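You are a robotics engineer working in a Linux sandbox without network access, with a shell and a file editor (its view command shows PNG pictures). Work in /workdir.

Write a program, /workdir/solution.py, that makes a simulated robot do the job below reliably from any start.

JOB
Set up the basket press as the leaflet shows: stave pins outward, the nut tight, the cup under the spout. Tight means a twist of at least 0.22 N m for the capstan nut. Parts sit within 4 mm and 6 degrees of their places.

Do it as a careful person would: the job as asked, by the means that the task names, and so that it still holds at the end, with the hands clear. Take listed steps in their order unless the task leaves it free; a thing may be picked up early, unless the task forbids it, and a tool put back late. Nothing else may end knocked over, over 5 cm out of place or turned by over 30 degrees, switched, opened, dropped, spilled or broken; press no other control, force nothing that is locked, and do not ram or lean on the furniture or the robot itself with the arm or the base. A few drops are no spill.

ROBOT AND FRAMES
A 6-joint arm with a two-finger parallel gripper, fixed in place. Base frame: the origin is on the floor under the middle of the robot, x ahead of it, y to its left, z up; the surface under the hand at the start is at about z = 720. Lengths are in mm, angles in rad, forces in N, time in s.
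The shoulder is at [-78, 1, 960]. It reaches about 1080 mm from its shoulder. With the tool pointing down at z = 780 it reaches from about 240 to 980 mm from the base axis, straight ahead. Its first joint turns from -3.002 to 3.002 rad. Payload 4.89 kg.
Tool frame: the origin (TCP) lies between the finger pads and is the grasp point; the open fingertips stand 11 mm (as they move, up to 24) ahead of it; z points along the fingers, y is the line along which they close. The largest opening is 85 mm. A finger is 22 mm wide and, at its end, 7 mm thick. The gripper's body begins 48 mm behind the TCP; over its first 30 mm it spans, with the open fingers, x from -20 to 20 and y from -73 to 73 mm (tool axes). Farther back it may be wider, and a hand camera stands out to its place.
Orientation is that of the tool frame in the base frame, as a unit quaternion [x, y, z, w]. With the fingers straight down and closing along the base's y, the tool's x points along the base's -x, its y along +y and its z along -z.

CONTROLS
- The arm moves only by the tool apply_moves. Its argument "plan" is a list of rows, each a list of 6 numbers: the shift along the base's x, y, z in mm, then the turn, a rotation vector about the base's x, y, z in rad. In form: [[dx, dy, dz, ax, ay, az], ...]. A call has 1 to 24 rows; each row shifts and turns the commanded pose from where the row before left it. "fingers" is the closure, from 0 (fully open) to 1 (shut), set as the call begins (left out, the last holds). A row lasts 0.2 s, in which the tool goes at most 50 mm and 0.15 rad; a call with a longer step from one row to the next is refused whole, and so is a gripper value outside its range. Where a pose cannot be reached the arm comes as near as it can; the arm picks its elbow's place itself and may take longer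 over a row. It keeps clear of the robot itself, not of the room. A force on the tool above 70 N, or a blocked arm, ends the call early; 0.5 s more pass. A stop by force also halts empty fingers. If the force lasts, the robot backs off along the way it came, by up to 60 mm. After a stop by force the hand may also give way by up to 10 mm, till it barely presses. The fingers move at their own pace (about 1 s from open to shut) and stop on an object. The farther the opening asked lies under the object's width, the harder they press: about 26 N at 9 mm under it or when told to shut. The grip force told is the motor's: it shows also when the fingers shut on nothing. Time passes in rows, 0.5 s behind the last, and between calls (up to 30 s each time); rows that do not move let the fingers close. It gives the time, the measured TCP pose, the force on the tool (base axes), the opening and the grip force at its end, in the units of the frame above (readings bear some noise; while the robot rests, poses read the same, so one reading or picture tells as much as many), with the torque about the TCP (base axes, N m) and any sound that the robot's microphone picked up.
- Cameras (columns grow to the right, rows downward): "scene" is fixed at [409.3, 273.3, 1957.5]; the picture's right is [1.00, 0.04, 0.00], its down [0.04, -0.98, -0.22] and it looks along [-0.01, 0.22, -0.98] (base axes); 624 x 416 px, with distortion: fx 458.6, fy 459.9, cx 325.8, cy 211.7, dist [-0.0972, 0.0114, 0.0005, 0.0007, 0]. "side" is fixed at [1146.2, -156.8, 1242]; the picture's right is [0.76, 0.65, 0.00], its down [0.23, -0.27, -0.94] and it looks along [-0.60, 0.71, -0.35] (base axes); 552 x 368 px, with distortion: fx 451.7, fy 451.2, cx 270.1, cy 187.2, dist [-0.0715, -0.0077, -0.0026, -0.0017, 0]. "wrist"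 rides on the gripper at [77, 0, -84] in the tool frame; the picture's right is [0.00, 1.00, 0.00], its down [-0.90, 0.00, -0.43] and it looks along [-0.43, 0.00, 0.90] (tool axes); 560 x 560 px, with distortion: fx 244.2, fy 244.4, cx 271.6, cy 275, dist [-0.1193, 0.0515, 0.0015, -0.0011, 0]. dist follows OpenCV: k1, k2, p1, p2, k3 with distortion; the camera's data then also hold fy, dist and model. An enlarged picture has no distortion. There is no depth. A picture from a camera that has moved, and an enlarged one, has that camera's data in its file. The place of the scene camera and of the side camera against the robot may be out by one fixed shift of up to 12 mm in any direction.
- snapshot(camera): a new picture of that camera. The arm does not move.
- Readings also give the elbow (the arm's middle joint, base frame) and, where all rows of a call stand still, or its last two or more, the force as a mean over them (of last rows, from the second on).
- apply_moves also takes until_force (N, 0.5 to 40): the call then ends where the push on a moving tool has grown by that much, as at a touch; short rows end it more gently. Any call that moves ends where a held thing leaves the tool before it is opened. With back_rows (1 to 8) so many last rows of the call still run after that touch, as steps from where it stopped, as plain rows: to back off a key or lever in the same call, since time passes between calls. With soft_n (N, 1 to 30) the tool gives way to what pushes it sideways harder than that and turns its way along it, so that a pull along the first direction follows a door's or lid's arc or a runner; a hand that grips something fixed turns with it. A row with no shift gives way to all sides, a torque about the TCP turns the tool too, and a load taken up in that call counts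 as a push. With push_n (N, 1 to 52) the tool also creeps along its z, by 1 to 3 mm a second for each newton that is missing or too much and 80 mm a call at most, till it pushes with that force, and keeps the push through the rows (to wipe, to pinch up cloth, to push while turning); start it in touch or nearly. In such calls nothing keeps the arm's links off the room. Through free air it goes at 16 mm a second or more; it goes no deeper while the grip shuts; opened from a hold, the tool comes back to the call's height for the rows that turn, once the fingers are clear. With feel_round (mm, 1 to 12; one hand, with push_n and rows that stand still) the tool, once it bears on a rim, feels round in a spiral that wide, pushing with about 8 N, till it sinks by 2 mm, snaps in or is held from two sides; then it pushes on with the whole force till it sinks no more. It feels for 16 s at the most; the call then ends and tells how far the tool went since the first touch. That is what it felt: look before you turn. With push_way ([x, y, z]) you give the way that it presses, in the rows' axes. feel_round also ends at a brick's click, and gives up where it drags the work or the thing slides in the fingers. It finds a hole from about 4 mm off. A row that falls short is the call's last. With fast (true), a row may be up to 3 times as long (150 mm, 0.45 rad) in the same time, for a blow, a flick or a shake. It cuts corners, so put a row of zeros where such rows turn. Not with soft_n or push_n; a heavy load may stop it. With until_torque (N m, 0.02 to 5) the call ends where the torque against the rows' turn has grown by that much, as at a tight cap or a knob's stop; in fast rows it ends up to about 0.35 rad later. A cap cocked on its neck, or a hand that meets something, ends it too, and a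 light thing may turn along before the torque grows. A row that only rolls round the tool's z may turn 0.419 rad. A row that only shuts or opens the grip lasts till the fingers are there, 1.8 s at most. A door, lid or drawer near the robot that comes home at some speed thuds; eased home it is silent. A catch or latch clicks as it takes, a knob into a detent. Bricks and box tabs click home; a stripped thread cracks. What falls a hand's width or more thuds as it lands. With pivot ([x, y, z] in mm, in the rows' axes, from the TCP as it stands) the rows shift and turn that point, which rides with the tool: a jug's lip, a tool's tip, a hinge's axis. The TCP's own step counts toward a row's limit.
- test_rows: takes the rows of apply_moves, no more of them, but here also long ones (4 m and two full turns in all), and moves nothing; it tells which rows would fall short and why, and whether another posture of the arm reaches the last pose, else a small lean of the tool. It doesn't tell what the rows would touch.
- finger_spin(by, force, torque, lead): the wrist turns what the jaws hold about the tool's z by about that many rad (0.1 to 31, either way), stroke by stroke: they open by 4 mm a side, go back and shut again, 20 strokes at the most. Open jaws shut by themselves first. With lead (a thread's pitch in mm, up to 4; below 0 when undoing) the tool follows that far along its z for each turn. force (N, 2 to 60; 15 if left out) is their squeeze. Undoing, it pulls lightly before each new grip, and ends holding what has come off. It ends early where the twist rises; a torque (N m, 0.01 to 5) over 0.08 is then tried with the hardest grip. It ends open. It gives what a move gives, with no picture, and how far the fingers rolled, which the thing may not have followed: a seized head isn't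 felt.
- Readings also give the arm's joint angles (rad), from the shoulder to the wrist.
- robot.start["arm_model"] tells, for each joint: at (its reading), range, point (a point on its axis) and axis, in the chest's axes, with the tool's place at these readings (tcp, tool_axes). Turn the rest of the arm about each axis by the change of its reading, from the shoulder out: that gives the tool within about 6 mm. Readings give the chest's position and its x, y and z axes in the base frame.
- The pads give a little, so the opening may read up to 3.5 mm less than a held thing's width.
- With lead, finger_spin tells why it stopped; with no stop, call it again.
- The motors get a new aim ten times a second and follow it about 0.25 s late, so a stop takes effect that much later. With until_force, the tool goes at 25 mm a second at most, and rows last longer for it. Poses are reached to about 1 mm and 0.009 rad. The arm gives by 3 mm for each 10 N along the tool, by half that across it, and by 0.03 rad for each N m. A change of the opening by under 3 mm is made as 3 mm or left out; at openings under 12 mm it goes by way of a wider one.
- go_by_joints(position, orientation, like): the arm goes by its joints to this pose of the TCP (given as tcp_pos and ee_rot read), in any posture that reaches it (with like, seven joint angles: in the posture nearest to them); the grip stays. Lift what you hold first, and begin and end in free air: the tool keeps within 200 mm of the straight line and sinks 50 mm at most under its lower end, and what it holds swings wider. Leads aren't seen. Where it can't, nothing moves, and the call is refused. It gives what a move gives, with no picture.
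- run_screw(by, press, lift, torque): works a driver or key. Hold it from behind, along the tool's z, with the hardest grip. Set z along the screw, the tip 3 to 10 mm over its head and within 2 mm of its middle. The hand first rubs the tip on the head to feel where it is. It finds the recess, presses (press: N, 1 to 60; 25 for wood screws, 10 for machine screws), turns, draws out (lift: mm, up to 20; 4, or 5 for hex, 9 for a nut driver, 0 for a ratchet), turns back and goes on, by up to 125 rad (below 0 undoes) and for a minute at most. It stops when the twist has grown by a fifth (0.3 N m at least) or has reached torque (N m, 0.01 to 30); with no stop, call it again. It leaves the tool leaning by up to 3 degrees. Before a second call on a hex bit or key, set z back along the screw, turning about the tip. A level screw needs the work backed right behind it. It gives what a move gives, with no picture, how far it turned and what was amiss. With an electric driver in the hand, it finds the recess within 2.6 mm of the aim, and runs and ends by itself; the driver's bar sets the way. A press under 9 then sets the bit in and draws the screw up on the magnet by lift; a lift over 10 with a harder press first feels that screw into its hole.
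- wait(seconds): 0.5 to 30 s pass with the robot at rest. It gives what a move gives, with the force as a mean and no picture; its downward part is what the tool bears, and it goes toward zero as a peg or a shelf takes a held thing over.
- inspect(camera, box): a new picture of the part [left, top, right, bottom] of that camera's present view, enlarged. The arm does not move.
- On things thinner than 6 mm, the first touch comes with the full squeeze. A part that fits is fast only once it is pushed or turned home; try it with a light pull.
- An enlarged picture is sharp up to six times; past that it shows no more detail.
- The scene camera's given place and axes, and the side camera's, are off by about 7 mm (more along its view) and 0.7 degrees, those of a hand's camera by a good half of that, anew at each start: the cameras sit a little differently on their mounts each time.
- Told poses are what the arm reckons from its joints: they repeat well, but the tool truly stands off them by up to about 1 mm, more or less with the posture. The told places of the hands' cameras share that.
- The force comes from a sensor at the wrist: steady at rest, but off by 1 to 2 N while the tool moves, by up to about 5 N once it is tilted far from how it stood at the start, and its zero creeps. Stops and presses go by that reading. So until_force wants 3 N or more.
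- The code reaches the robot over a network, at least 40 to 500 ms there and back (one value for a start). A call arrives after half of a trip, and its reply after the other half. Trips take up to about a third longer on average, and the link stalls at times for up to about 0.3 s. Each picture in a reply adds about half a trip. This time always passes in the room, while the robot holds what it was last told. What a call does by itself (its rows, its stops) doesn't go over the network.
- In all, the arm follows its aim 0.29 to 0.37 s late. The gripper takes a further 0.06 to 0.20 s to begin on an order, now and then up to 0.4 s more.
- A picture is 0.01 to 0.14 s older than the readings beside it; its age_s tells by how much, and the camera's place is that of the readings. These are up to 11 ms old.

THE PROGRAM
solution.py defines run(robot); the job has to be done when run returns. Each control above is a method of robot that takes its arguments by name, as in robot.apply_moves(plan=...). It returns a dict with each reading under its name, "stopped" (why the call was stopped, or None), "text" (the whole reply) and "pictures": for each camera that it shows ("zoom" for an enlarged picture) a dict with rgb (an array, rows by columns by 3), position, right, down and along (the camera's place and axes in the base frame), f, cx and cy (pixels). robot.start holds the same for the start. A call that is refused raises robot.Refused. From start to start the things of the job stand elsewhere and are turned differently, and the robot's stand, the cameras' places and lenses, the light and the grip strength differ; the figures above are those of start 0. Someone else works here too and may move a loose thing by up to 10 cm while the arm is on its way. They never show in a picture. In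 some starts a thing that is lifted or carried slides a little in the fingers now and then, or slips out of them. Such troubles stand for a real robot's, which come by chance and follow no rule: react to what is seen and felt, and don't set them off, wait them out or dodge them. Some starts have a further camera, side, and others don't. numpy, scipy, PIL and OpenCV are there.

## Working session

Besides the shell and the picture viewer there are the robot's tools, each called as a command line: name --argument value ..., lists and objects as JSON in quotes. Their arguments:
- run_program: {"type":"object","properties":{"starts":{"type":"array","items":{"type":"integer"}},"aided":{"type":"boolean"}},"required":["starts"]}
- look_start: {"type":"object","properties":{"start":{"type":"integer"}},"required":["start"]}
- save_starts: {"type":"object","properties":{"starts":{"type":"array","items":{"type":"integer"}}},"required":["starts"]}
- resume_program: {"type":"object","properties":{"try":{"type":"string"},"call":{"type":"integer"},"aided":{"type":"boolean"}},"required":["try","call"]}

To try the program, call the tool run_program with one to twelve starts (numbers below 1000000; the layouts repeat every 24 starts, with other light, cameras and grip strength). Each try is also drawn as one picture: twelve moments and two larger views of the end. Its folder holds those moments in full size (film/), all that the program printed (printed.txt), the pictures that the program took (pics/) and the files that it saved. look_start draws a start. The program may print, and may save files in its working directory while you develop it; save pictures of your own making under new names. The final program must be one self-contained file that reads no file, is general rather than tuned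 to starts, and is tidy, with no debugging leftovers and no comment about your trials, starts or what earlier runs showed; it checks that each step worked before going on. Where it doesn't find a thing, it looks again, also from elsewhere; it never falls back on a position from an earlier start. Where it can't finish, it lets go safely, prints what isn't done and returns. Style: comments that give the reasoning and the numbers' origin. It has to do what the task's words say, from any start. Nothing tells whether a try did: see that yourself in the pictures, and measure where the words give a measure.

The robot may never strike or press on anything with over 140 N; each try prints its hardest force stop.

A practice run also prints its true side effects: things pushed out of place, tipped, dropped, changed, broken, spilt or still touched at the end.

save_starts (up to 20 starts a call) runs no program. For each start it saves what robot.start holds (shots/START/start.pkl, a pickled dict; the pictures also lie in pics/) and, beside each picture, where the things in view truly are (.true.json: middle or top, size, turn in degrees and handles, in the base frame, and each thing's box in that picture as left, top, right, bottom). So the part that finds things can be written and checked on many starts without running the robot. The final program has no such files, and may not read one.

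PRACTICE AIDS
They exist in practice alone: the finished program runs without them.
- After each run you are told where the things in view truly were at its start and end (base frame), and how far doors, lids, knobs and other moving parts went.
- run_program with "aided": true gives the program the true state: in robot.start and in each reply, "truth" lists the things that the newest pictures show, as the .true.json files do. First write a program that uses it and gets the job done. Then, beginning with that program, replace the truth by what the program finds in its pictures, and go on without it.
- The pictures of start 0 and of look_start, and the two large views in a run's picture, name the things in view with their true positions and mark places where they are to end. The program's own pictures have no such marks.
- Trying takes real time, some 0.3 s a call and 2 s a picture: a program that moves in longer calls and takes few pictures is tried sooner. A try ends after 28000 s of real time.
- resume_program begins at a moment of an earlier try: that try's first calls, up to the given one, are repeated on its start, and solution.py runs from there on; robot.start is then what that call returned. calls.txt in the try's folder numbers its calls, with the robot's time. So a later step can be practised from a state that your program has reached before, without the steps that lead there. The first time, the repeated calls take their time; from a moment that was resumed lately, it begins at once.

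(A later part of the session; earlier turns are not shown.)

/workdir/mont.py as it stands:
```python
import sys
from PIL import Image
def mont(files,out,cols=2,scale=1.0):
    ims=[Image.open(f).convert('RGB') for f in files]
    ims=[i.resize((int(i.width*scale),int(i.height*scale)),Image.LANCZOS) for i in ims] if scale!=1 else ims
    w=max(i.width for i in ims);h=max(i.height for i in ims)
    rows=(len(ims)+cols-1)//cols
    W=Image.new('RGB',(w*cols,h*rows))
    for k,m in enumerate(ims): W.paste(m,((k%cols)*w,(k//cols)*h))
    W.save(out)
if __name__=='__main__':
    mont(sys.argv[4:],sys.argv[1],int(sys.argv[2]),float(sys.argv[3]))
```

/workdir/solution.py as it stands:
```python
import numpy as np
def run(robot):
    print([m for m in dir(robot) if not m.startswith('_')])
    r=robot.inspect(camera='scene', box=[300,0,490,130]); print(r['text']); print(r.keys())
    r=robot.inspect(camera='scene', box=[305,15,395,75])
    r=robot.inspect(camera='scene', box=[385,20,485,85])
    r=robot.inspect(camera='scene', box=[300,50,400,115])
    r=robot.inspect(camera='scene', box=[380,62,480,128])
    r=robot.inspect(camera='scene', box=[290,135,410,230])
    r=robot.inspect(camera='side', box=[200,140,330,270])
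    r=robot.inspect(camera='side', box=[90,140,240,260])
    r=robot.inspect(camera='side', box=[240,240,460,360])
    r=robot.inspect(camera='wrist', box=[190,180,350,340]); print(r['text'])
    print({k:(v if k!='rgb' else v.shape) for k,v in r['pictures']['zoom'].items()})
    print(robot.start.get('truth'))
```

View /workdir/pics/a.png

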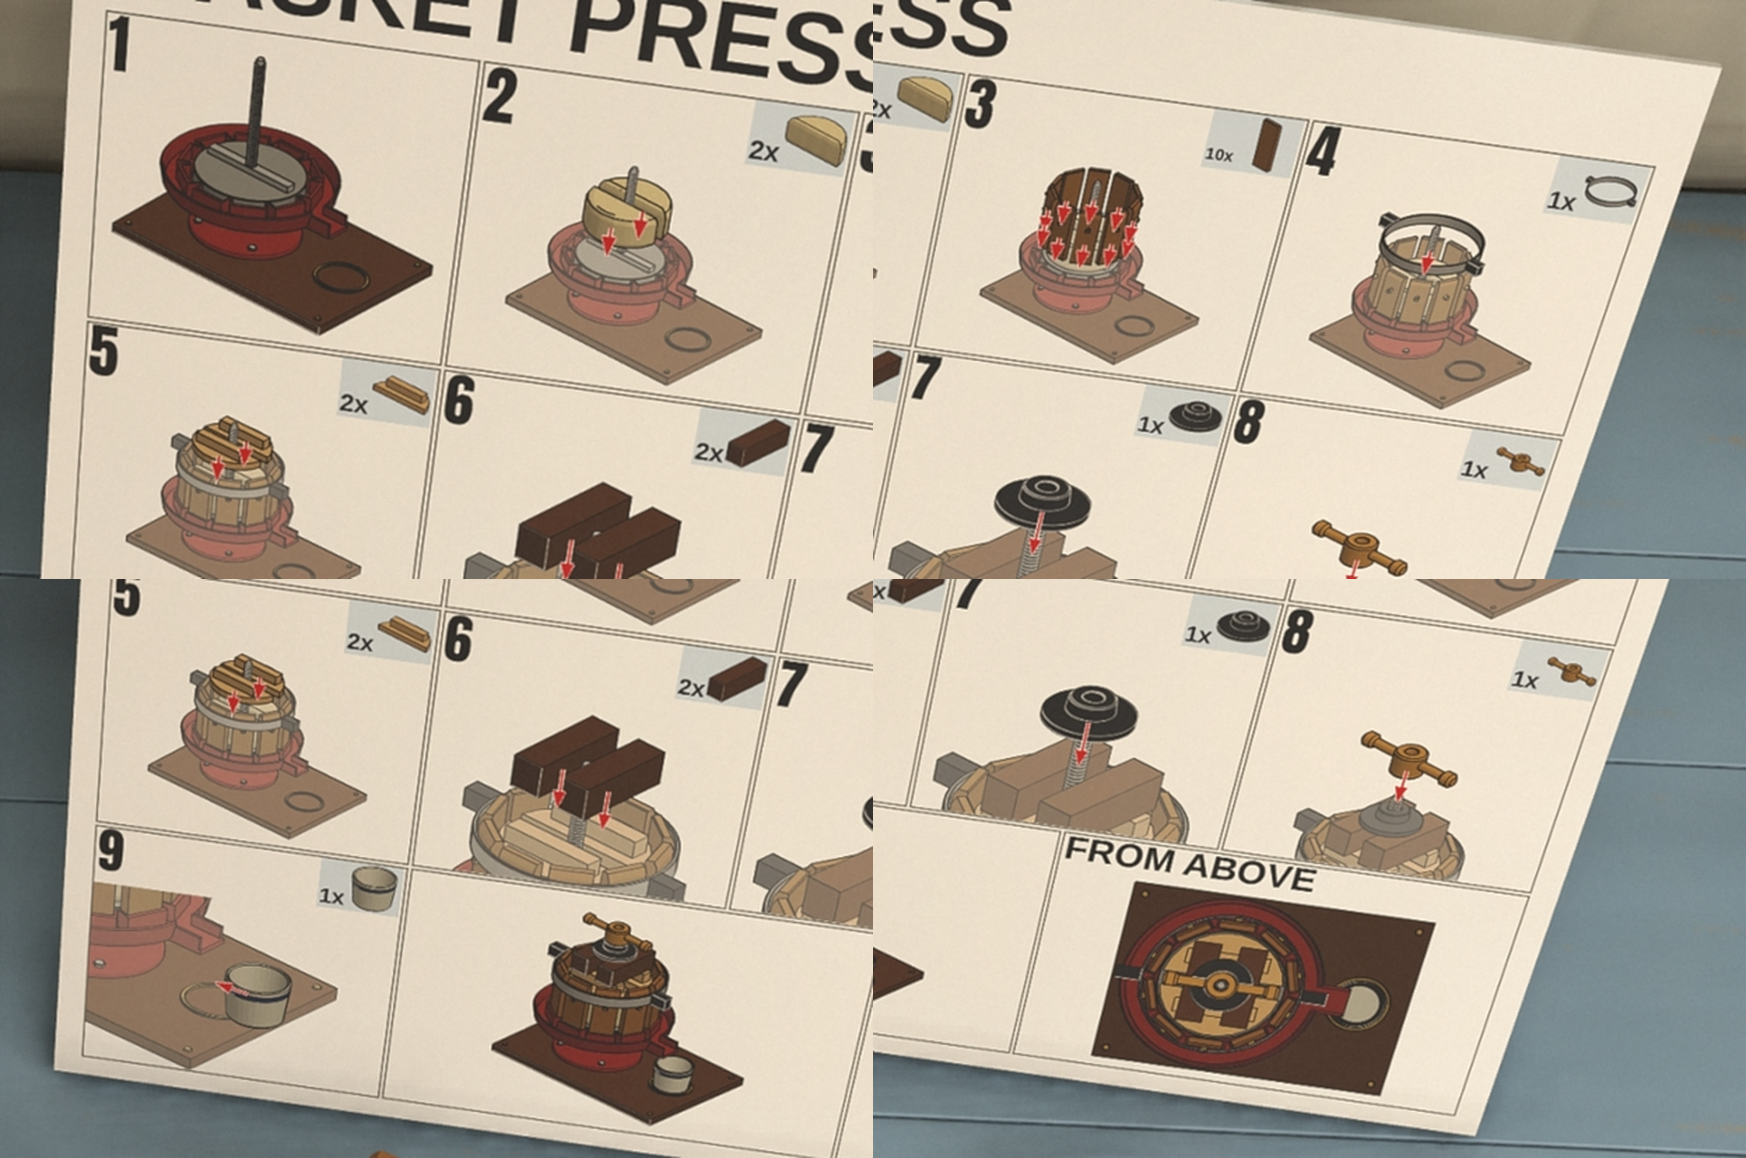

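View /workdir/pics/b.png

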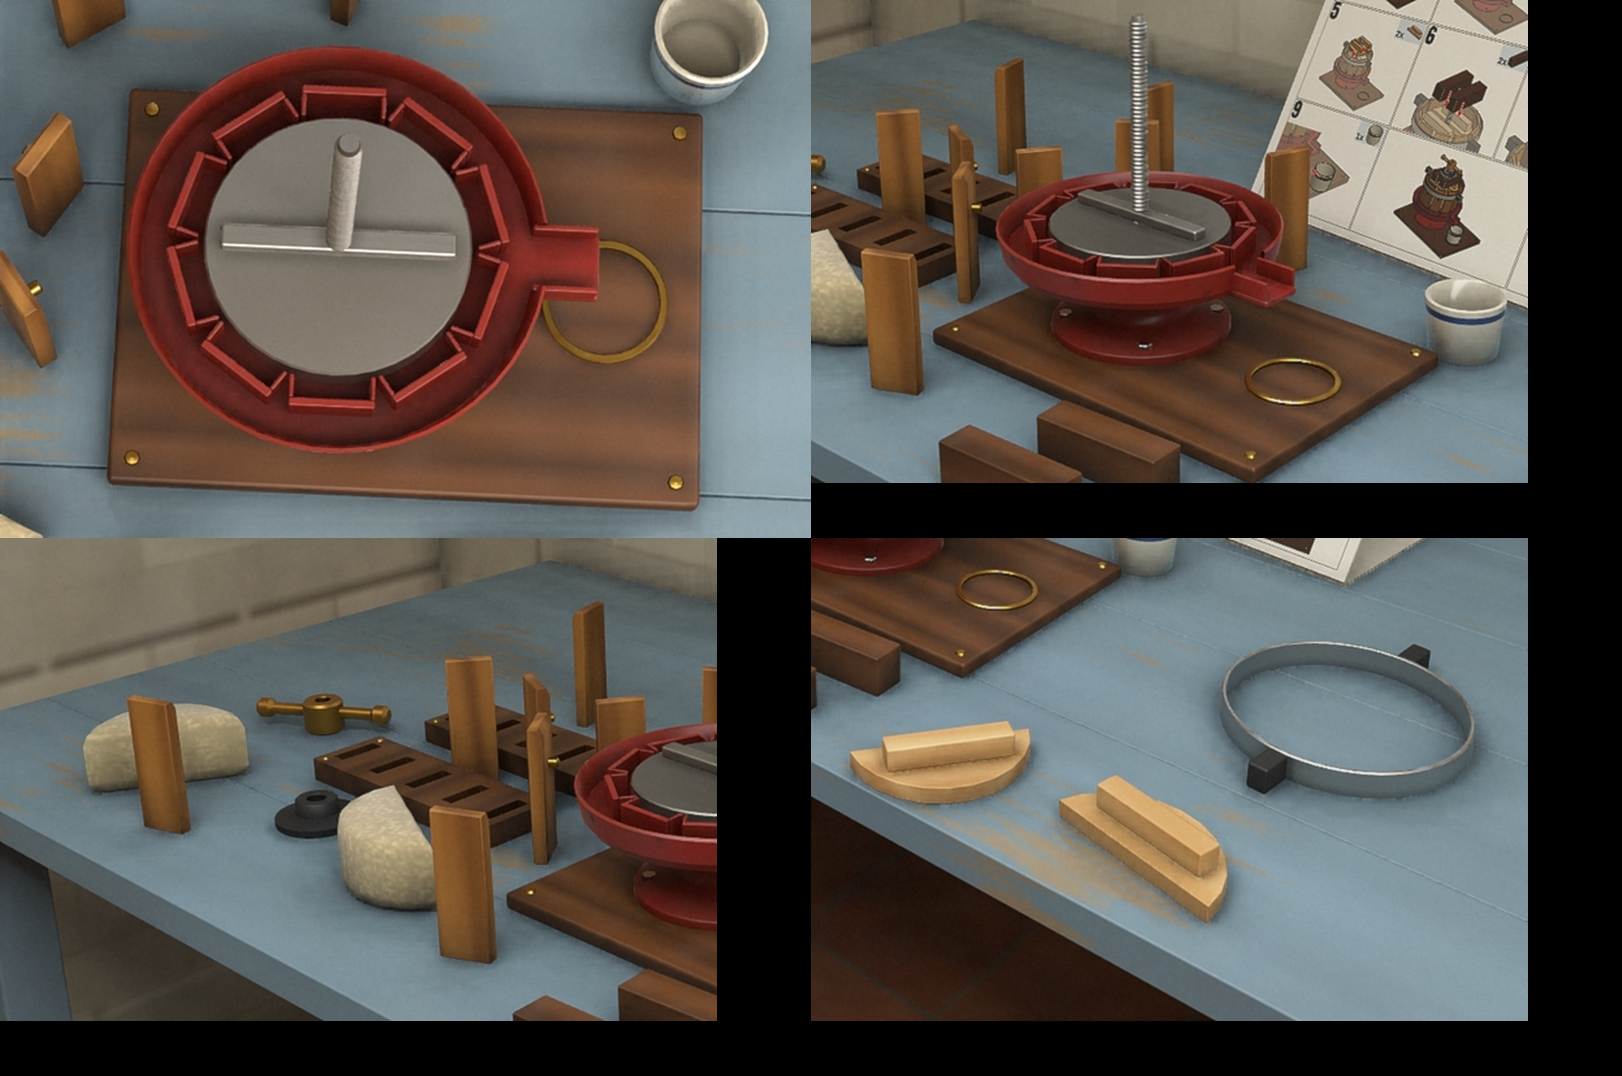

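```bash
cd /workdir; python3 -c "
import json,pickle,numpy as np
np.set_printoptions(suppress=True,precision=2,linewidth=200)
for s in range(24):
    d=pickle.load(open(f'shots/{s}/start.pkl','rb'))
    T=json.load(open(f'shots/{s}/pics/000_scene.true.json'))['things']
    P=np.array([t['centre'] for t in T]); r=np.hypot(P[:,0]-d['arm_model']['point'][0][0],P[:,1])
    print(s,d['tcp_pos'],d['ee_rot'],d['joint angles'],d['chest position'],d['arm_model']['point'][0],'z',set(t['foot_top_z'][0] for t in T),'r',r.min().round(),r.max().round(),len(T),list(d['pictures']))
    print('    ',set((t['name'],tuple(t['size'])) for t in T) if s<3 else '', [ (c,p['position'].tolist(),p['f']) for c,p in d['pictures'].items() if c!='side'], d['pictures']['wrist']['dist'], d['pictures']['wrist']['rgb'].shape)
print(set((t['name'],tuple(t['size']),t['tilt']) for s in range(24) for t in json.load(open(f'shots/{s}/pics/000_scene.true.json'))['things']))
"
python3 mont.py pics/a.png 3 1 shots/{12,13,14,15,16,17,18,19,20,21,22,23}/pics/000_scene.png
```

```text
0 [-68.8, 556.1, 1113.8] [0.001, 1.0, 0.0, 0.0] [1.562, 0.15, 0.0, 1.482, 1.632, 1.571, 1.562] [-0.0, -0.1, 960.0] [60.0, 0.0, 0.0] z {720.0} r 440.0 995.0 16 ['scene', 'wrist', 'side']
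     {('pressing block', (26.0, 90.0, 30.0)), ('steel hoop', (204.0, 157.0, 18.0)), ('half plate', (116.0, 50.0, 28.0)), ('press stave', (34.0, 17.0, 98.0)), ('pulp bag', (114.0, 49.0, 50.0))} [('scene', [409.3, 273.3, 1957.5], 458.6), ('wrist', [-145.7, 556.7, 1199.0], 244.2)] [-0.12  0.05  0.   -0.    0.  ] (560, 560, 3)
1 [-138.0, 453.9, 1161.8] [0.0, 1.0, 0.0, 0.0] [1.707, -0.035, 0.0, 1.557, 1.522, 1.571, 1.709] [-0.1, 0.1, 960.2] [60.0, 0.0, 0.0] z {720.0} r 513.0 998.0 16 ['scene', 'wrist', 'side']
     {('pressing block', (26.0, 90.0, 30.0)), ('steel hoop', (204.0, 157.0, 18.0)), ('half plate', (116.0, 50.0, 28.0)), ('press stave', (34.0, 17.0, 98.0)), ('pulp bag', (114.0, 49.0, 50.0))} [('scene', [301.2, 213.1, 1929.0], 499.3), ('wrist', [-214.7, 453.6, 1246.9], 244.2)] [-0.12  0.05  0.   -0.    0.  ] (560, 560, 3)
2 [498.6, 35.9, 1122.2] [-0.001, 1.0, 0.0, 0.001] [-0.229, -0.173, 0.0, 1.78, 1.609, 1.571, -0.229] [0.1, -0.0, 960.0] [60.0, 0.0, 0.0] z {720.0} r 471.0 954.0 16 ['scene', 'wrist', 'side']
     {('pressing block', (26.0, 90.0, 30.0)), ('steel hoop', (204.0, 157.0, 18.0)), ('half plate', (116.0, 50.0, 28.0)), ('press stave', (34.0, 17.0, 98.0)), ('pulp bag', (114.0, 49.0, 50.0))} [('scene', [315.2, 230.8, 1940.4], 467.3), ('wrist', [421.2, 35.6, 1207.3], 244.2)] [-0.12  0.05  0.   -0.    0.  ] (560, 560, 3)
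3 [566.8, -256.0, 1144.8] [-0.001, 1.0, -0.001, 0.0] [-0.707, 0.14, 0.0, 1.415, 1.557, 1.571, -0.707] [0.0, 0.0, 960.1] [60.0, 0.0, 0.0] z {720.0} r 438.0 980.0 16 ['scene', 'wrist', 'side']
      [('scene', [686.5, 150.5, 1953.6], 424.7), ('wrist', [489.6, -256.8, 1230.1], 244.2)] [-0.12  0.05  0.   -0.    0.  ] (560, 560, 3)
4 [-154.5, 447.3, 1160.0] [0.001, 1.0, 0.001, -0.001] [1.744, -0.035, 0.0, 1.56, 1.529, 1.569, 1.745] [0.0, -0.1, 960.0] [60.0, 0.0, 0.0] z {720.0} r 487.0 1037.0 16 ['scene', 'wrist', 'side']
      [('scene', [852.6, 118.6, 1806.0], 479.1), ('wrist', [-231.0, 448.0, 1245.3], 244.2)] [-0.12  0.05  0.   -0.    0.  ] (560, 560, 3)
5 [574.8, 236.8, 1090.4] [0.001, 1.0, -0.001, 0.001] [0.194, 0.145, 0.0, 1.548, 1.695, 1.573, 0.195] [-0.0, -0.0, 960.0] [60.0, 0.0, 0.0] z {720.0} r 440.0 920.0 16 ['scene', 'wrist', 'side']
      [('scene', [894.3, 466.4, 1966.6], 451.0), ('wrist', [497.6, 236.6, 1175.2], 244.2)] [-0.12  0.05  0.   -0.    0.  ] (560, 560, 3)
6 [456.1, -277.5, 1126.2] [0.0, 1.0, 0.001, -0.001] [-0.892, -0.063, 0.0, 1.674, 1.609, 1.571, -0.892] [0.1, -0.0, 959.9] [60.0, 0.0, 0.0] z {720.0} r 295.0 943.0 16 ['scene', 'wrist', 'side']
      [('scene', [404.0, -186.2, 1981.0], 444.4), ('wrist', [379.3, -277.0, 1211.3], 244.2)] [-0.12  0.05  0.   -0.    0.  ] (560, 560, 3)
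7 [328.1, -281.5, 1096.8] [-0.001, 1.0, -0.001, 0.0] [-1.161, -0.302, 0.0, 1.943, 1.641, 1.573, -1.162] [0.0, 0.2, 960.1] [60.0, 0.0, 0.0] z {720.0} r 471.0 1048.0 16 ['scene', 'wrist', 'side']
      [('scene', [658.8, 137.0, 1944.0], 393.5), ('wrist', [251.9, -281.0, 1182.0], 244.2)] [-0.12  0.05  0.   -0.    0.  ] (560, 560, 3)
8 [555.3, 201.9, 1112.4] [0.0, 1.0, 0.0, 0.0] [0.134, 0.065, 0.0, 1.583, 1.648, 1.571, 0.134] [-0.0, -0.0, 959.9] [60.0, 0.0, 0.0] z {720.0} r 303.0 931.0 16 ['scene', 'wrist', 'side']
      [('scene', [522.9, -523.6, 2009.4], 353.3), ('wrist', [479.1, 202.3, 1197.3], 244.2)] [-0.12  0.05  0.   -0.    0.  ] (560, 560, 3)
9 [579.7, 188.7, 1145.7] [0.0, 1.0, 0.0, 0.0] [0.103, 0.105, 0.0, 1.454, 1.559, 1.571, 0.105] [0.1, -0.0, 959.9] [60.0, 0.0, 0.0] z {720.0} r 319.0 889.0 16 ['scene', 'wrist', 'side']
      [('scene', [732.0, 359.1, 1949.7], 448.2), ('wrist', [503.2, 189.3, 1230.7], 244.2)] [-0.12  0.05  0.   -0.    0.  ] (560, 560, 3)
10 [468.6, 380.3, 1110.7] [0.0, 1.0, 0.0, 0.0] [0.508, 0.12, 0.0, 1.524, 1.644, 1.571, 0.508] [0.1, -0.1, 959.8] [60.0, 0.0, 0.0] z {720.0} r 473.0 1041.0 16 ['scene', 'wrist', 'side']
      [('scene', [560.2, -144.6, 1961.7], 461.3), ('wrist', [392.3, 380.0, 1195.9], 244.2)] [-0.12  0.05  0.   -0.    0.  ] (560, 560, 3)
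11 [532.5, -166.2, 1104.2] [0.0, 1.0, 0.0, -0.001] [-0.609, -0.016, 0.0, 1.686, 1.669, 1.573, -0.607] [0.1, -0.1, 959.8] [60.0, 0.0, 0.0] z {720.0} r 417.0 974.0 16 ['scene', 'wrist', 'side']
      [('scene', [387.5, -138.1, 1978.8], 463.0), ('wrist', [456.7, -166.5, 1189.4], 244.2)] [-0.12  0.05  0.   -0.    0.  ] (560, 560, 3)
12 [560.4, -3.0, 1095.2] [0.0, 1.0, 0.0, 0.0] [-0.278, -0.016, 0.0, 1.709, 1.693, 1.571, -0.276] [0.1, -0.0, 960.0] [60.0, 0.0, 0.0] z {720.0} r 408.0 1020.0 16 ['scene', 'wrist', 'side']
      [('scene', [310.8, -46.3, 1988.0], 529.4), ('wrist', [483.6, -2.2, 1180.6], 244.2)] [-0.12  0.05  0.   -0.    0.  ] (560, 560, 3)
13 [392.5, -360.1, 1077.1] [0.0, 1.0, 0.0, 0.0] [-1.103, -0.035, 0.0, 1.773, 1.738, 1.571, -1.103] [-0.1, -0.1, 959.9] [60.0, 0.0, 0.0] z {720.0} r 369.0 982.0 16 ['scene', 'wrist', 'side']
      [('scene', [203.2, -357.0, 1979.4], 499.4), ('wrist', [315.1, -359.6, 1162.4], 244.2)] [-0.12  0.05  0.   -0.    0.  ] (560, 560, 3)
14 [316.8, 434.9, 1172.0] [0.0, 1.0, 0.0, 0.0] [0.768, -0.009, 0.0, 1.506, 1.496, 1.571, 0.768] [0.1, -0.0, 960.1] [60.0, 0.0, 0.0] z {720.0} r 380.0 961.0 16 ['scene', 'wrist', 'side']
      [('scene', [539.4, -100.5, 2011.5], 467.6), ('wrist', [240.7, 434.6, 1257.2], 244.2)] [-0.12  0.05  0.   -0.    0.  ] (560, 560, 3)
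15 [136.1, -507.3, 1070.6] [0.0, 1.0, 0.0, 0.0] [-1.686, 0.023, 0.0, 1.733, 1.756, 1.571, -1.686] [-0.1, 0.0, 960.0] [60.0, 0.0, 0.0] z {720.0} r 407.0 829.0 16 ['scene', 'wrist', 'side']
      [('scene', [340.1, -91.7, 1952.7], 500.3), ('wrist', [59.5, -506.7, 1155.6], 244.2)] [-0.12  0.05  0.   -0.    0.  ] (560, 560, 3)
16 [551.7, 98.0, 1159.4] [0.0, 1.0, 0.0, 0.0] [-0.073, -0.021, 0.0, 1.548, 1.529, 1.571, -0.075] [0.1, 0.0, 959.9] [60.0, 0.0, 0.0] z {720.0} r 556.0 1051.0 16 ['scene', 'wrist', 'side']
      [('scene', [413.5, 166.4, 1983.7], 499.4), ('wrist', [475.4, 97.8, 1244.7], 244.2)] [-0.12  0.05  0.   -0.    0.  ] (560, 560, 3)
17 [391.0, 330.5, 1084.6] [0.0, 1.0, 0.0, 0.0] [0.494, -0.094, 0.0, 1.81, 1.716, 1.571, 0.494] [-0.1, -0.1, 960.0] [60.0, 0.0, 0.0] z {720.0} r 419.0 1053.0 16 ['scene', 'wrist', 'side']
      [('scene', [722.8, -291.4, 1980.9], 417.3), ('wrist', [314.6, 331.0, 1169.7], 244.2)] [-0.12  0.05  0.   -0.    0.  ] (560, 560, 3)
18 [303.4, 400.5, 1123.8] [0.0, 1.0, 0.0, 0.0] [0.735, -0.099, 0.0, 1.714, 1.614, 1.571, 0.735] [-0.1, -0.0, 960.0] [60.0, 0.0, 0.0] z {720.0} r 448.0 985.0 16 ['scene', 'wrist', 'side']
      [('scene', [559.5, -73.4, 2016.6], 448.0), ('wrist', [227.4, 400.4, 1209.0], 244.2)] [-0.12  0.05  0.   -0.    0.  ] (560, 560, 3)
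19 [514.0, 314.1, 1164.9] [0.001, 1.0, 0.0, 0.001] [0.36, 0.105, 0.0, 1.405, 1.511, 1.571, 0.361] [0.2, 0.0, 960.1] [60.0, 0.0, 0.0] z {720.0} r 361.0 931.0 16 ['scene', 'wrist', 'side']
      [('scene', [457.2, 285.6, 1962.2], 396.6), ('wrist', [437.5, 314.8, 1249.9], 244.2)] [-0.12  0.05  0.   -0.    0.  ] (560, 560, 3)
20 [532.2, 175.5, 1103.4] [0.0, 1.0, 0.0, 0.0] [0.087, -0.01, 0.0, 1.682, 1.67, 1.571, 0.087] [-0.1, -0.1, 960.0] [60.0, 0.0, 0.0] z {720.0} r 489.0 1022.0 16 ['scene', 'wrist', 'side']
      [('scene', [726.9, 408.9, 1983.3], 378.2), ('wrist', [456.1, 175.6, 1188.5], 244.2)] [-0.12  0.05  0.   -0.    0.  ] (560, 560, 3)
21 [78.9, 587.7, 1116.6] [0.001, 1.0, -0.001, 0.0] [1.309, 0.192, 0.0, 1.424, 1.616, 1.571, 1.309] [0.1, 0.0, 959.9] [60.0, 0.0, 0.0] z {720.0} r 432.0 1015.0 16 ['scene', 'wrist', 'side']
      [('scene', [505.4, 631.6, 1996.7], 326.3), ('wrist', [2.9, 588.2, 1201.8], 244.2)] [-0.12  0.05  0.   -0.    0.  ] (560, 560, 3)
22 [454.7, -368.4, 1082.1] [-0.001, 1.0, 0.0, 0.0] [-1.002, 0.084, 0.0, 1.639, 1.723, 1.571, -1.002] [-0.0, -0.0, 960.1] [60.0, 0.0, 0.0] z {720.0} r 456.0 886.0 16 ['scene', 'wrist', 'side']
      [('scene', [321.6, 41.8, 1964.1], 491.0), ('wrist', [378.1, -369.2, 1167.3], 244.2)] [-0.12  0.05  0.   -0.    0.  ] (560, 560, 3)
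23 [337.4, 387.2, 1127.6] [0.0, 1.0, 0.0, 0.0] [0.663, -0.08, 0.0, 1.688, 1.606, 1.571, 0.663] [-0.1, 0.1, 960.2] [60.0, 0.0, 0.0] z {720.0} r 382.0 925.0 16 ['scene', 'wrist', 'side']
      [('scene', [804.9, -115.1, 1963.0], 371.1), ('wrist', [261.2, 387.2, 1212.8], 244.2)] [-0.12  0.05  0.   -0.    0.  ] (560, 560, 3)
{('pulp bag', (114.0, 49.0, 50.0), 0), ('half plate', (116.0, 50.0, 28.0), 0), ('steel hoop', (204.0, 157.0, 18.0), 0), ('pressing block', (26.0, 90.0, 30.0), 0), ('press stave', (34.0, 17.0, 98.0), 0)}
```

View /workdir/pics/a.png

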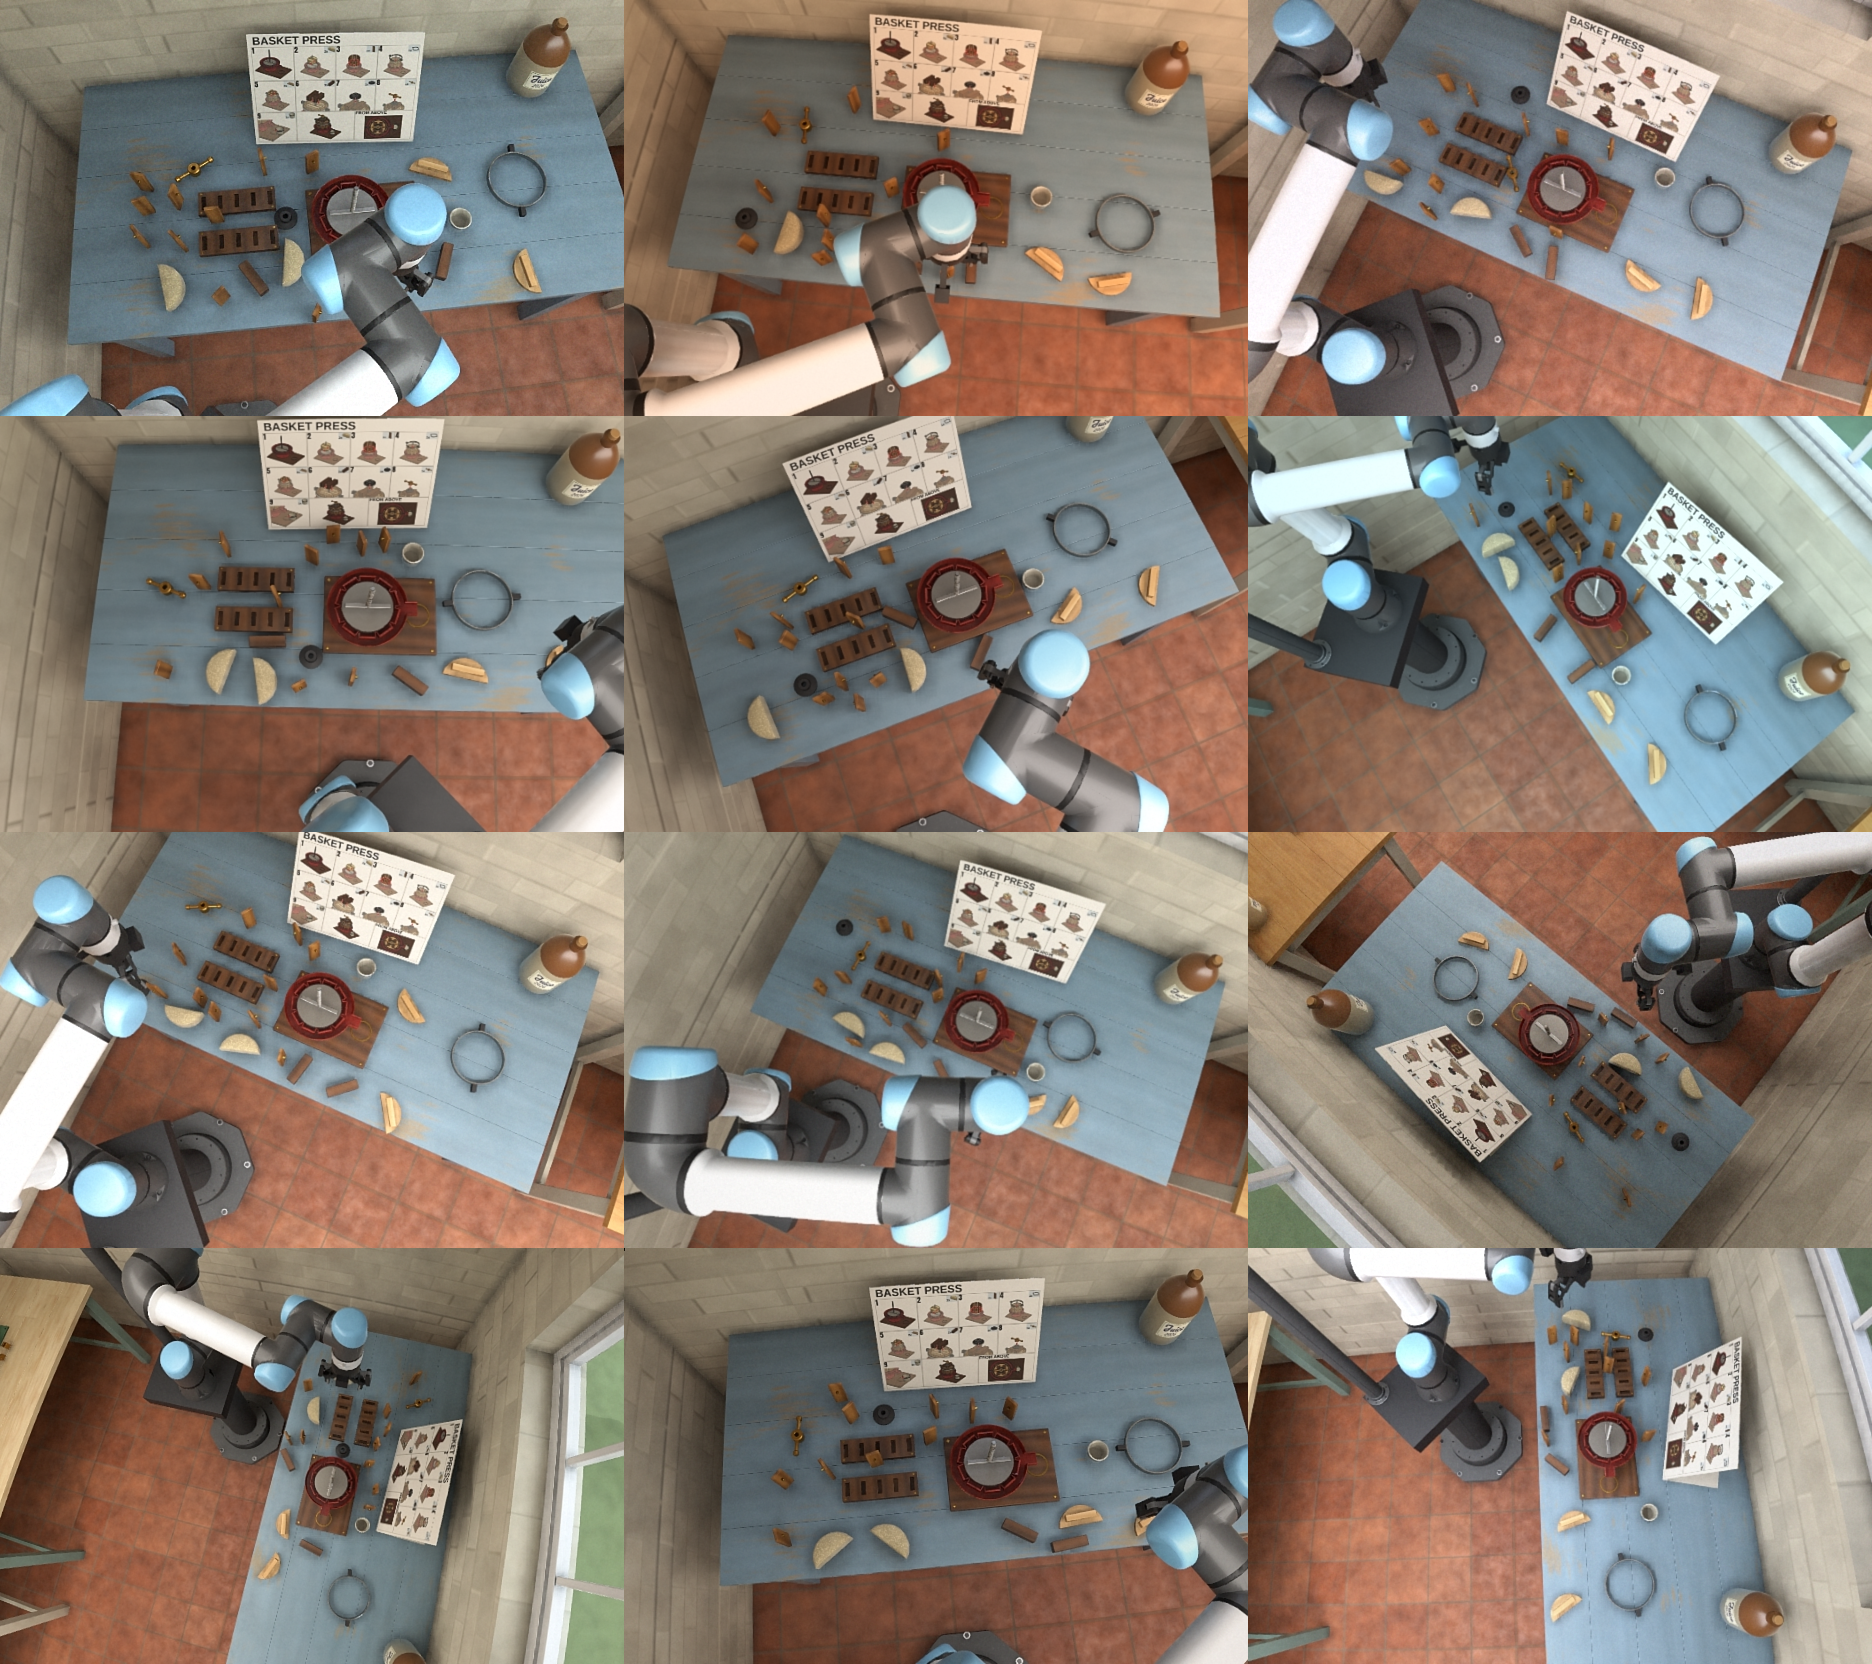

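```bash
cd /workdir; python3 -c "
import json,pickle,numpy as np
for s in range(24):
    T=json.load(open(f'shots/{s}/pics/000_scene.true.json'))['things']
    o=[]
    for t in T:
        r=np.hypot(t['centre'][0]-60,t['centre'][1]); az=np.degrees(np.arctan2(t['centre'][1],t['centre'][0]-60))
        if r>860 or r<400: o.append('%s r%d az%d relyaw%d'%(t['name'].split()[-1],r,az,(t['yaw']-az+180)%360-180))
    azs=[np.degrees(np.arctan2(t['centre'][1],t['centre'][0]-60)) for t in T]
    S=np.array([t['centre'][:2] for t in T if 'stave' in t['name']]);D=np.linalg.norm(S[:,None]-S[None],axis=2)+np.eye(10)*999
    print(s,'az %d..%d'%(min(azs),max(azs)),'minstave %d'%D.min(),'; '.join(o))
"
```

```text
0 az 30..101 minstave 67 hoop r995 az39 relyaw45; plate r868 az30 relyaw-42
1 az 38..111 minstave 65 stave r909 az72 relyaw158; stave r906 az104 relyaw-115; stave r899 az84 relyaw134; stave r969 az64 relyaw116; hoop r997 az47 relyaw130; plate r917 az38 relyaw-45
2 az -31..42 minstave 45 stave r909 az30 relyaw-135; stave r953 az29 relyaw66; hoop r942 az-24 relyaw-60
3 az -18..51 minstave 53 hoop r980 az-5 relyaw131; plate r941 az-18 relyaw-50
4 az 40..113 minstave 71 stave r863 az93 relyaw121; stave r868 az99 relyaw93; hoop r1036 az51 relyaw-11; plate r943 az40 relyaw140
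5 az -9..82 minstave 56 hoop r919 az4 relyaw176
6 az -25..52 minstave 56 stave r295 az15 relyaw-4; hoop r942 az-12 relyaw-74; bag r333 az46 relyaw-107; bag r367 az4 relyaw73; plate r901 az-24 relyaw145
7 az -78..10 minstave 78 stave r924 az2 relyaw-87; stave r972 az-14 relyaw21; stave r1047 az-12 relyaw-108
8 az -64..23 minstave 48 stave r359 az0 relyaw-11; stave r302 az5 relyaw-7; stave r325 az19 relyaw-149; hoop r901 az-49 relyaw141; bag r362 az-25 relyaw129; plate r930 az-64 relyaw111
9 az -13..80 minstave 49 stave r388 az60 relyaw-161; stave r319 az52 relyaw18; stave r324 az43 relyaw91; hoop r888 az2 relyaw57; block r362 az18 relyaw-136
10 az -16..52 minstave 46 hoop r1041 az-7 relyaw-13; plate r896 az0 relyaw55; plate r948 az-16 relyaw128
11 az -13..66 minstave 73 hoop r973 az-8 relyaw143
12 az -17..62 minstave 58 hoop r1020 az-5 relyaw-133; plate r904 az5 relyaw-72
13 az -64..21 minstave 50 stave r368 az-8 relyaw126; hoop r981 az-56 relyaw-10; plate r868 az-64 relyaw167
14 az -12..78 minstave 79 stave r380 az57 relyaw-133; hoop r960 az1 relyaw77
15 az -90..6 minstave 51 
16 az -8..69 minstave 53 stave r903 az42 relyaw-144; stave r910 az34 relyaw-87; hoop r1050 az4 relyaw86; plate r987 az-8 relyaw20
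17 az -17..63 minstave 70 hoop r1052 az-6 relyaw-54; plate r948 az-17 relyaw-61
18 az -5..69 minstave 59 hoop r985 az-1 relyaw-121; plate r872 az12 relyaw85
19 az 29..104 minstave 60 stave r361 az82 relyaw104; hoop r930 az43 relyaw-50
20 az -7..57 minstave 73 stave r955 az42 relyaw-5; stave r916 az55 relyaw-136; hoop r1022 az0 relyaw131; plate r959 az-7 relyaw165
21 az 36..107 minstave 57 stave r883 az105 relyaw26; hoop r1014 az48 relyaw-39
22 az -48..43 minstave 62 stave r885 az19 relyaw74
23 az -17..73 minstave 72 hoop r925 az-3 relyaw151; block r382 az25 relyaw-156
```

```bash
cd /workdir; mkdir -p dev; cat > dev/lib0.py <<'EOF'
import numpy as np, time, pickle, cv2
from scipy.spatial.transform import Rotation as Rot
np.set_printoptions(suppress=True,precision=2,linewidth=200)
DOWN=np.array([[-1,0,0],[0,1,0],[0,0,-1.]])
def Rz(a): return Rot.from_rotvec([0,0,a]).as_matrix()
def tool(yaw,tilt=0.0):
    return Rz(yaw)@Rot.from_rotvec([0,-tilt,0]).as_matrix()@DOWN
class Arm:
    def __init__(s,robot):
        s.r=robot; s.take(robot.start); s.log=[]
    def take(s,r):
        s.last=r
        if 'tcp_pos' in r:
            s.p=np.array(r['tcp_pos'],float); s.R=Rot.from_quat(r['ee_rot']).as_matrix(); s.q=np.array(r['joint angles']); s.state=r
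        return r
    def rows(s,p,R,step=45,turn=0.14):
        d=np.array(p)-s.p; w=Rot.from_matrix(R@s.R.T).as_rotvec()
        n=max(1,int(np.ceil(max(np.linalg.norm(d)/step,np.linalg.norm(w)/turn))))
        return [list(np.r_[d,w]/n)]*n
    def move(s,p,R=None,step=45,turn=.14,**k):
        R=s.R if R is None else R
        rows=s.rows(p,R,step,turn)
        while rows:
            t=time.time()
            r=s.take(s.r.apply_moves(plan=[[float(v) for v in x] for x in rows[:24]],**k)); rows=rows[24:]
            print('move',np.array(p),'->',s.p,'t',r['t'],'F',r['force'],'gap',r['finger_gap'],r['stopped'],list(r['pictures']),'%.1fs'%(time.time()-t))
            if r['stopped']: break
        return r
    def zoom(s,cam,box):
        t=time.time()
        r=s.r.inspect(camera=cam,box=[int(b) for b in box]); z=r['pictures']['zoom']
        s.log.append(dict(pic=z,p=s.p,R=s.R,cam=cam,q=s.q)); print('zoom %.1fs'%(time.time()-t))
        return z
    def snap(s,cam):
        t=time.time()
        r=s.r.snapshot(camera=cam); z=r['pictures'][cam]
        s.log.append(dict(pic=z,p=s.p,R=s.R,cam=cam,q=s.q)); print('snap %.1fs'%(time.time()-t), list(r))
        return z
    def save(s): pickle.dump(s.log,open('log.pkl','wb'))
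def proj(c,P):
    P=np.atleast_2d(P)-c['position']; x=P@c['right']/(P@c['along']); y=P@c['down']/(P@c['along'])
    if 'dist' in c:
        k1,k2,p1,p2,k3=c['dist']; r2=x*x+y*y; g=1+k1*r2+k2*r2*r2
        x,y=x*g+2*p1*x*y+p2*(r2+2*x*x),y*g+p1*(r2+2*y*y)+2*p2*x*y
    return np.c_[c['f']*x+c['cx'],c.get('fy',c['f'])*y+c['cy']]
def ray(c,uv):
    uv=np.atleast_2d(uv).astype(float)
    K=np.array([[c['f'],0,c['cx']],[0,c.get('fy',c['f']),c['cy']],[0,0,1]])
    n=cv2.undistortPoints(uv[:,None],K,np.array(c.get('dist',np.zeros(5)),float))[:,0]
    return n[:,:1]*np.array(c['right'])+n[:,1:]*np.array(c['down'])+np.array(c['along'])
def onz(c,uv,z):
    d=ray(c,uv); return np.array(c['position'])+d*((z-c['position'][2])/d[:,2])[:,None]
def tri(obs):
    A=np.zeros((3,3));b=np.zeros(3)
    for c,uv in obs:
        d=ray(c,uv)[0];d/=np.linalg.norm(d);M=np.eye(3)-np.outer(d,d);A+=M;b+=M@np.array(c['position'])
    return np.linalg.solve(A,b)
EOF
python3 - <<'EOF'
import sys,json; sys.path.insert(0,'/workdir/dev')
from lib0 import *
def L(n):
    c=json.load(open(f'/workdir/runs/003_start0/pics/{n}_zoom.json')); return {k:np.array(v) if isinstance(v,list) else v for k,v in c.items()}
a,b=L('006'),L('007')
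print('spindle top',tri([(a,np.array([348,145])/1.3),(b,np.array([1138-811,17])/1.3)]))
print('floor centre',tri([(a,np.array([338,246])/1.3),(b,np.array([1140-811,222])/1.3)]))
print('ring',tri([(a,np.array([604,302])/1.3),(b,np.array([1293-811,381])/1.3)]))
EOF
```

```text
spindle top [433.01 624.28 951.03]
floor centre [432.59 624.58 806.43]
ring [565.75 623.98 729.85]
```

```bash
cd /workdir; cat > dev/e1.py <<'EOF'
def zoomat(a,P,size):
    c=a.last['pictures'].get('wrist') or a.snap('wrist')
    uv=proj(c,P)[0]
    return a.zoom('wrist',[uv[0]-size/2,uv[1]-size/2,uv[0]+size/2,uv[1]+size/2])
def run(robot):
    a=Arm(robot)
    C=np.array([433,624,805.])
    r=a.move([200,560,1100],tool(0.9)); print(r['text'])
    for yaw in [0.9,0.9+1.57,0.9,0.9-1.57,0.9-2.8]:
        R=tool(yaw)
        cam=C+np.array([0,0,300])+Rz(yaw)@np.array([-60,0,0])
        a.move(cam-R@np.array([77,0,-84]),R)
        a.snap('wrist')
        zoomat(a,C,220)
        zoomat(a,C+[0,0,150],94)
    # gripper from the side camera
    a.move([700,400,1000],tool(0.9))
    a.move([800,300,900],tool(2.27))
    for f in [0,.5,.75,1]:
        a.take(robot.apply_moves(plan=[[0]*6]*6,fingers=f)); print(a.last['text'])
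        c=a.snap('side'); uv=proj(c,a.p+[0,0,90])[0]
        a.zoom('side',[uv[0]-135,uv[1]-90,uv[0]+135,uv[1]+90])
    a.move([800,300,900],tool(0.7))
    c=a.snap('side'); uv=proj(c,a.p+[0,0,90])[0]
    a.zoom('side',[uv[0]-135,uv[1]-90,uv[0]+135,uv[1]+90])
    a.snap('wrist')
    a.save()
EOF
cat dev/lib0.py dev/e1.py > solution.py
```

```text
(no output)
```

run_program --starts '[0]'

```text
start 0: the program ran to its end; ended at 40 s after 49 calls; force stops 0; side effects: none; picture: runs/005_start0/film.png
truly, at the start (base frame, mm): press stave middle [252.0, 820.0, 769.0], turned 85.0 degrees; press stave middle [357.0, 455.0, 769.0], turned 23.0 degrees; press stave middle [286.0, 585.0, 769.0], turned -53.0 degrees; press stave middle [115.0, 783.0, 769.0], turned 106.0 degrees; press stave middle [430.0, 769.0, 769.0], turned 69.0 degrees; press stave middle [48.0, 440.0, 769.0], turned 17.0 degrees; press stave middle [289.0, 652.0, 769.0], turned 57.0 degrees; press stave middle [302.0, 748.0, 769.0], turned 33.0 degrees; press stave middle [222.0, 639.0, 769.0], turned -25.0 degrees; press stave middle [142.0, 640.0, 769.0], turned 53.0 degrees; steel hoop middle [831.0, 629.0, 729.0], turned 85.0 degrees; pulp bag middle [-39.0, 493.0, 745.0], turned 61.0 degrees; half plate middle [675.0, 417.0, 734.0], turned -126.0 degrees; pressing block middle [514.0, 406.0, 735.0], turned 93.0 degrees; pulp bag middle [236.0, 480.0, 745.0], turned 154.0 degrees; half plate middle [808.0, 442.0, 734.0], turned -12.0 degrees
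truly, at the end (base frame, mm): press stave middle [252.0, 820.0, 769.0], turned 85.0 degrees; press stave middle [357.0, 455.0, 769.0], turned 23.0 degrees; press stave middle [286.0, 585.0, 769.0], turned -53.0 degrees; press stave middle [115.0, 783.0, 769.0], turned 106.0 degrees; press stave middle [430.0, 769.0, 769.0], turned 69.0 degrees; press stave middle [48.0, 440.0, 769.0], turned 17.0 degrees; press stave middle [289.0, 652.0, 769.0], turned 57.0 degrees; press stave middle [302.0, 748.0, 769.0], turned 33.0 degrees; press stave middle [222.0, 639.0, 769.0], turned -25.0 degrees; press stave middle [142.0, 640.0, 769.0], turned 53.0 degrees; steel hoop middle [831.0, 629.0, 729.0], turned 85.0 degrees; pulp bag middle [-39.0, 493.0, 745.0], turned 61.0 degrees; half plate middle [675.0, 417.0, 734.0], turned -126.0 degrees; pressing block middle [514.0, 406.0, 735.0], turned 93.0 degrees; pulp bag middle [236.0, 480.0, 745.0], turned 154.0 degrees; half plate middle [808.0, 442.0, 734.0], turned -12.0 degrees
n', 'pictures']
zoom 0.7s
snap 0.7s ['stopped', 'text', 'taken', 'pictures']
zoom 0.7s
move [ 700  400 1000] -> [700.3 400.1 999.9] t 24.3 F [-0.1, 0.9, 0.4] gap 85.2 None [] 2.6s
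move [800 300 900] -> [800.8 300.2 899. ] t 26.9 F [-0.2, 0.1, 0.3] gap 85.2 None [] 1.7s
t: 28.8
tcp_pos: [800.6, 300.4, 899.0]
ee_rot: [0.906, -0.423, 0.0, -0.003]
force: [-0.1, 0.3, -0.3]
mean force: [-0.12, 0.38, -0.16]
torque: [-0.05, -0.01, 0.0]
finger_gap: 85.2
grip_force: 0.1
joint angles: [0.215, 0.819, 0.0, 1.037, 1.859, 1.566, -2.054]
elbow: [362.1, 72.9, 1250.0]
joints allow a turn about the tool's z of: [5.061, -0.873]
chest position: [-0.0, -0.1, 960.0]
chest axes: [[1.0, 0.0, 0.0], [0.0, 1.0, 0.0], [0.0, 0.0, 1.0]]
snap 0.6s ['stopped', 'text', 'taken', 'pictures']
zoom 0.6s
t: 31.4
tcp_pos: [800.6, 300.3, 899.0]
ee_rot: [0.906, -0.423, 0.0, -0.003]
force: [-0.1, 0.3, -0.2]
mean force: [-0.1, 0.34, -0.16]
torque: [-0.04, -0.02, 0.01]
finger_gap: 43.2
grip_force: 0.0
joint angles: [0.215, 0.819, 0.0, 1.037, 1.859, 1.566, -2.054]
elbow: [362.1, 72.9, 1250.0]
joints allow a turn about the tool's z of: [5.061, -0.873]
chest position: [-0.0, -0.1, 960.0]
chest axes: [[1.0, 0.0, 0.0], [0.0, 1.0, 0.0], [0.0, 0.0, 1.0]]
snap 1.1s ['stopped', 'text', 'taken', 'pictures']
zoom 0.6s
t: 33.8
tcp_pos: [800.6, 300.4, 899.0]
ee_rot: [0.906, -0.423, 0.0, -0.003]
force: [-0.3, 0.5, -0.2]
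mean force: [-0.12, 0.34, -0.18]
torque: [-0.07, -0.04, 0.01]
finger_gap: 21.2
grip_force: 0.1
joint angles: [0.215, 0.819, 0.0, 1.037, 1.859, 1.566, -2.054]
elbow: [362.1, 72.9, 1250.0]
joints allow a turn about the tool's z of: [5.061, -0.873]
chest position: [-0.0, -0.1, 960.0]
chest axes: [[1.0, 0.0, 0.0], [0.0, 1.0, 0.0], [0.0, 0.0, 1.0]]
snap 0.8s ['stopped', 'text', 'taken', 'pictures']
zoom 0.6s
t: 36.2
tcp_pos: [800.6, 300.4, 899.0]
ee_rot: [0.906, -0.423, 0.0, -0.003]
force: [-0.2, 0.4, -0.1]
mean force: [-0.08, 0.36, -0.16]
torque: [-0.05, -0.01, 0.0]
finger_gap: 0.0
grip_force: 20.4
joint angles: [0.215, 0.819, 0.0, 1.037, 1.859, 1.566, -2.054]
elbow: [362.1, 72.9, 1250.0]
joints allow a turn about the tool's z of: [5.061, -0.873]
chest position: [-0.0, -0.1, 960.0]
chest axes: [[1.0, 0.0, 0.0], [0.0, 1.0, 0.0], [0.0, 0.0, 1.0]]
snap 0.7s ['stopped', 'text', 'taken', 'pictures']
zoom 0.6s
move [800 300 900] -> [799.4 300.2 900.2] t 39.4 F [0.1, -0.1, 0.0] gap 0.0 None [] 2.2s
snap 1.2s ['stopped', 'text', 'taken', 'pictures']
zoom 0.6s
snap 0.9s ['stopped', 'text', 'taken', 'pictures']
```

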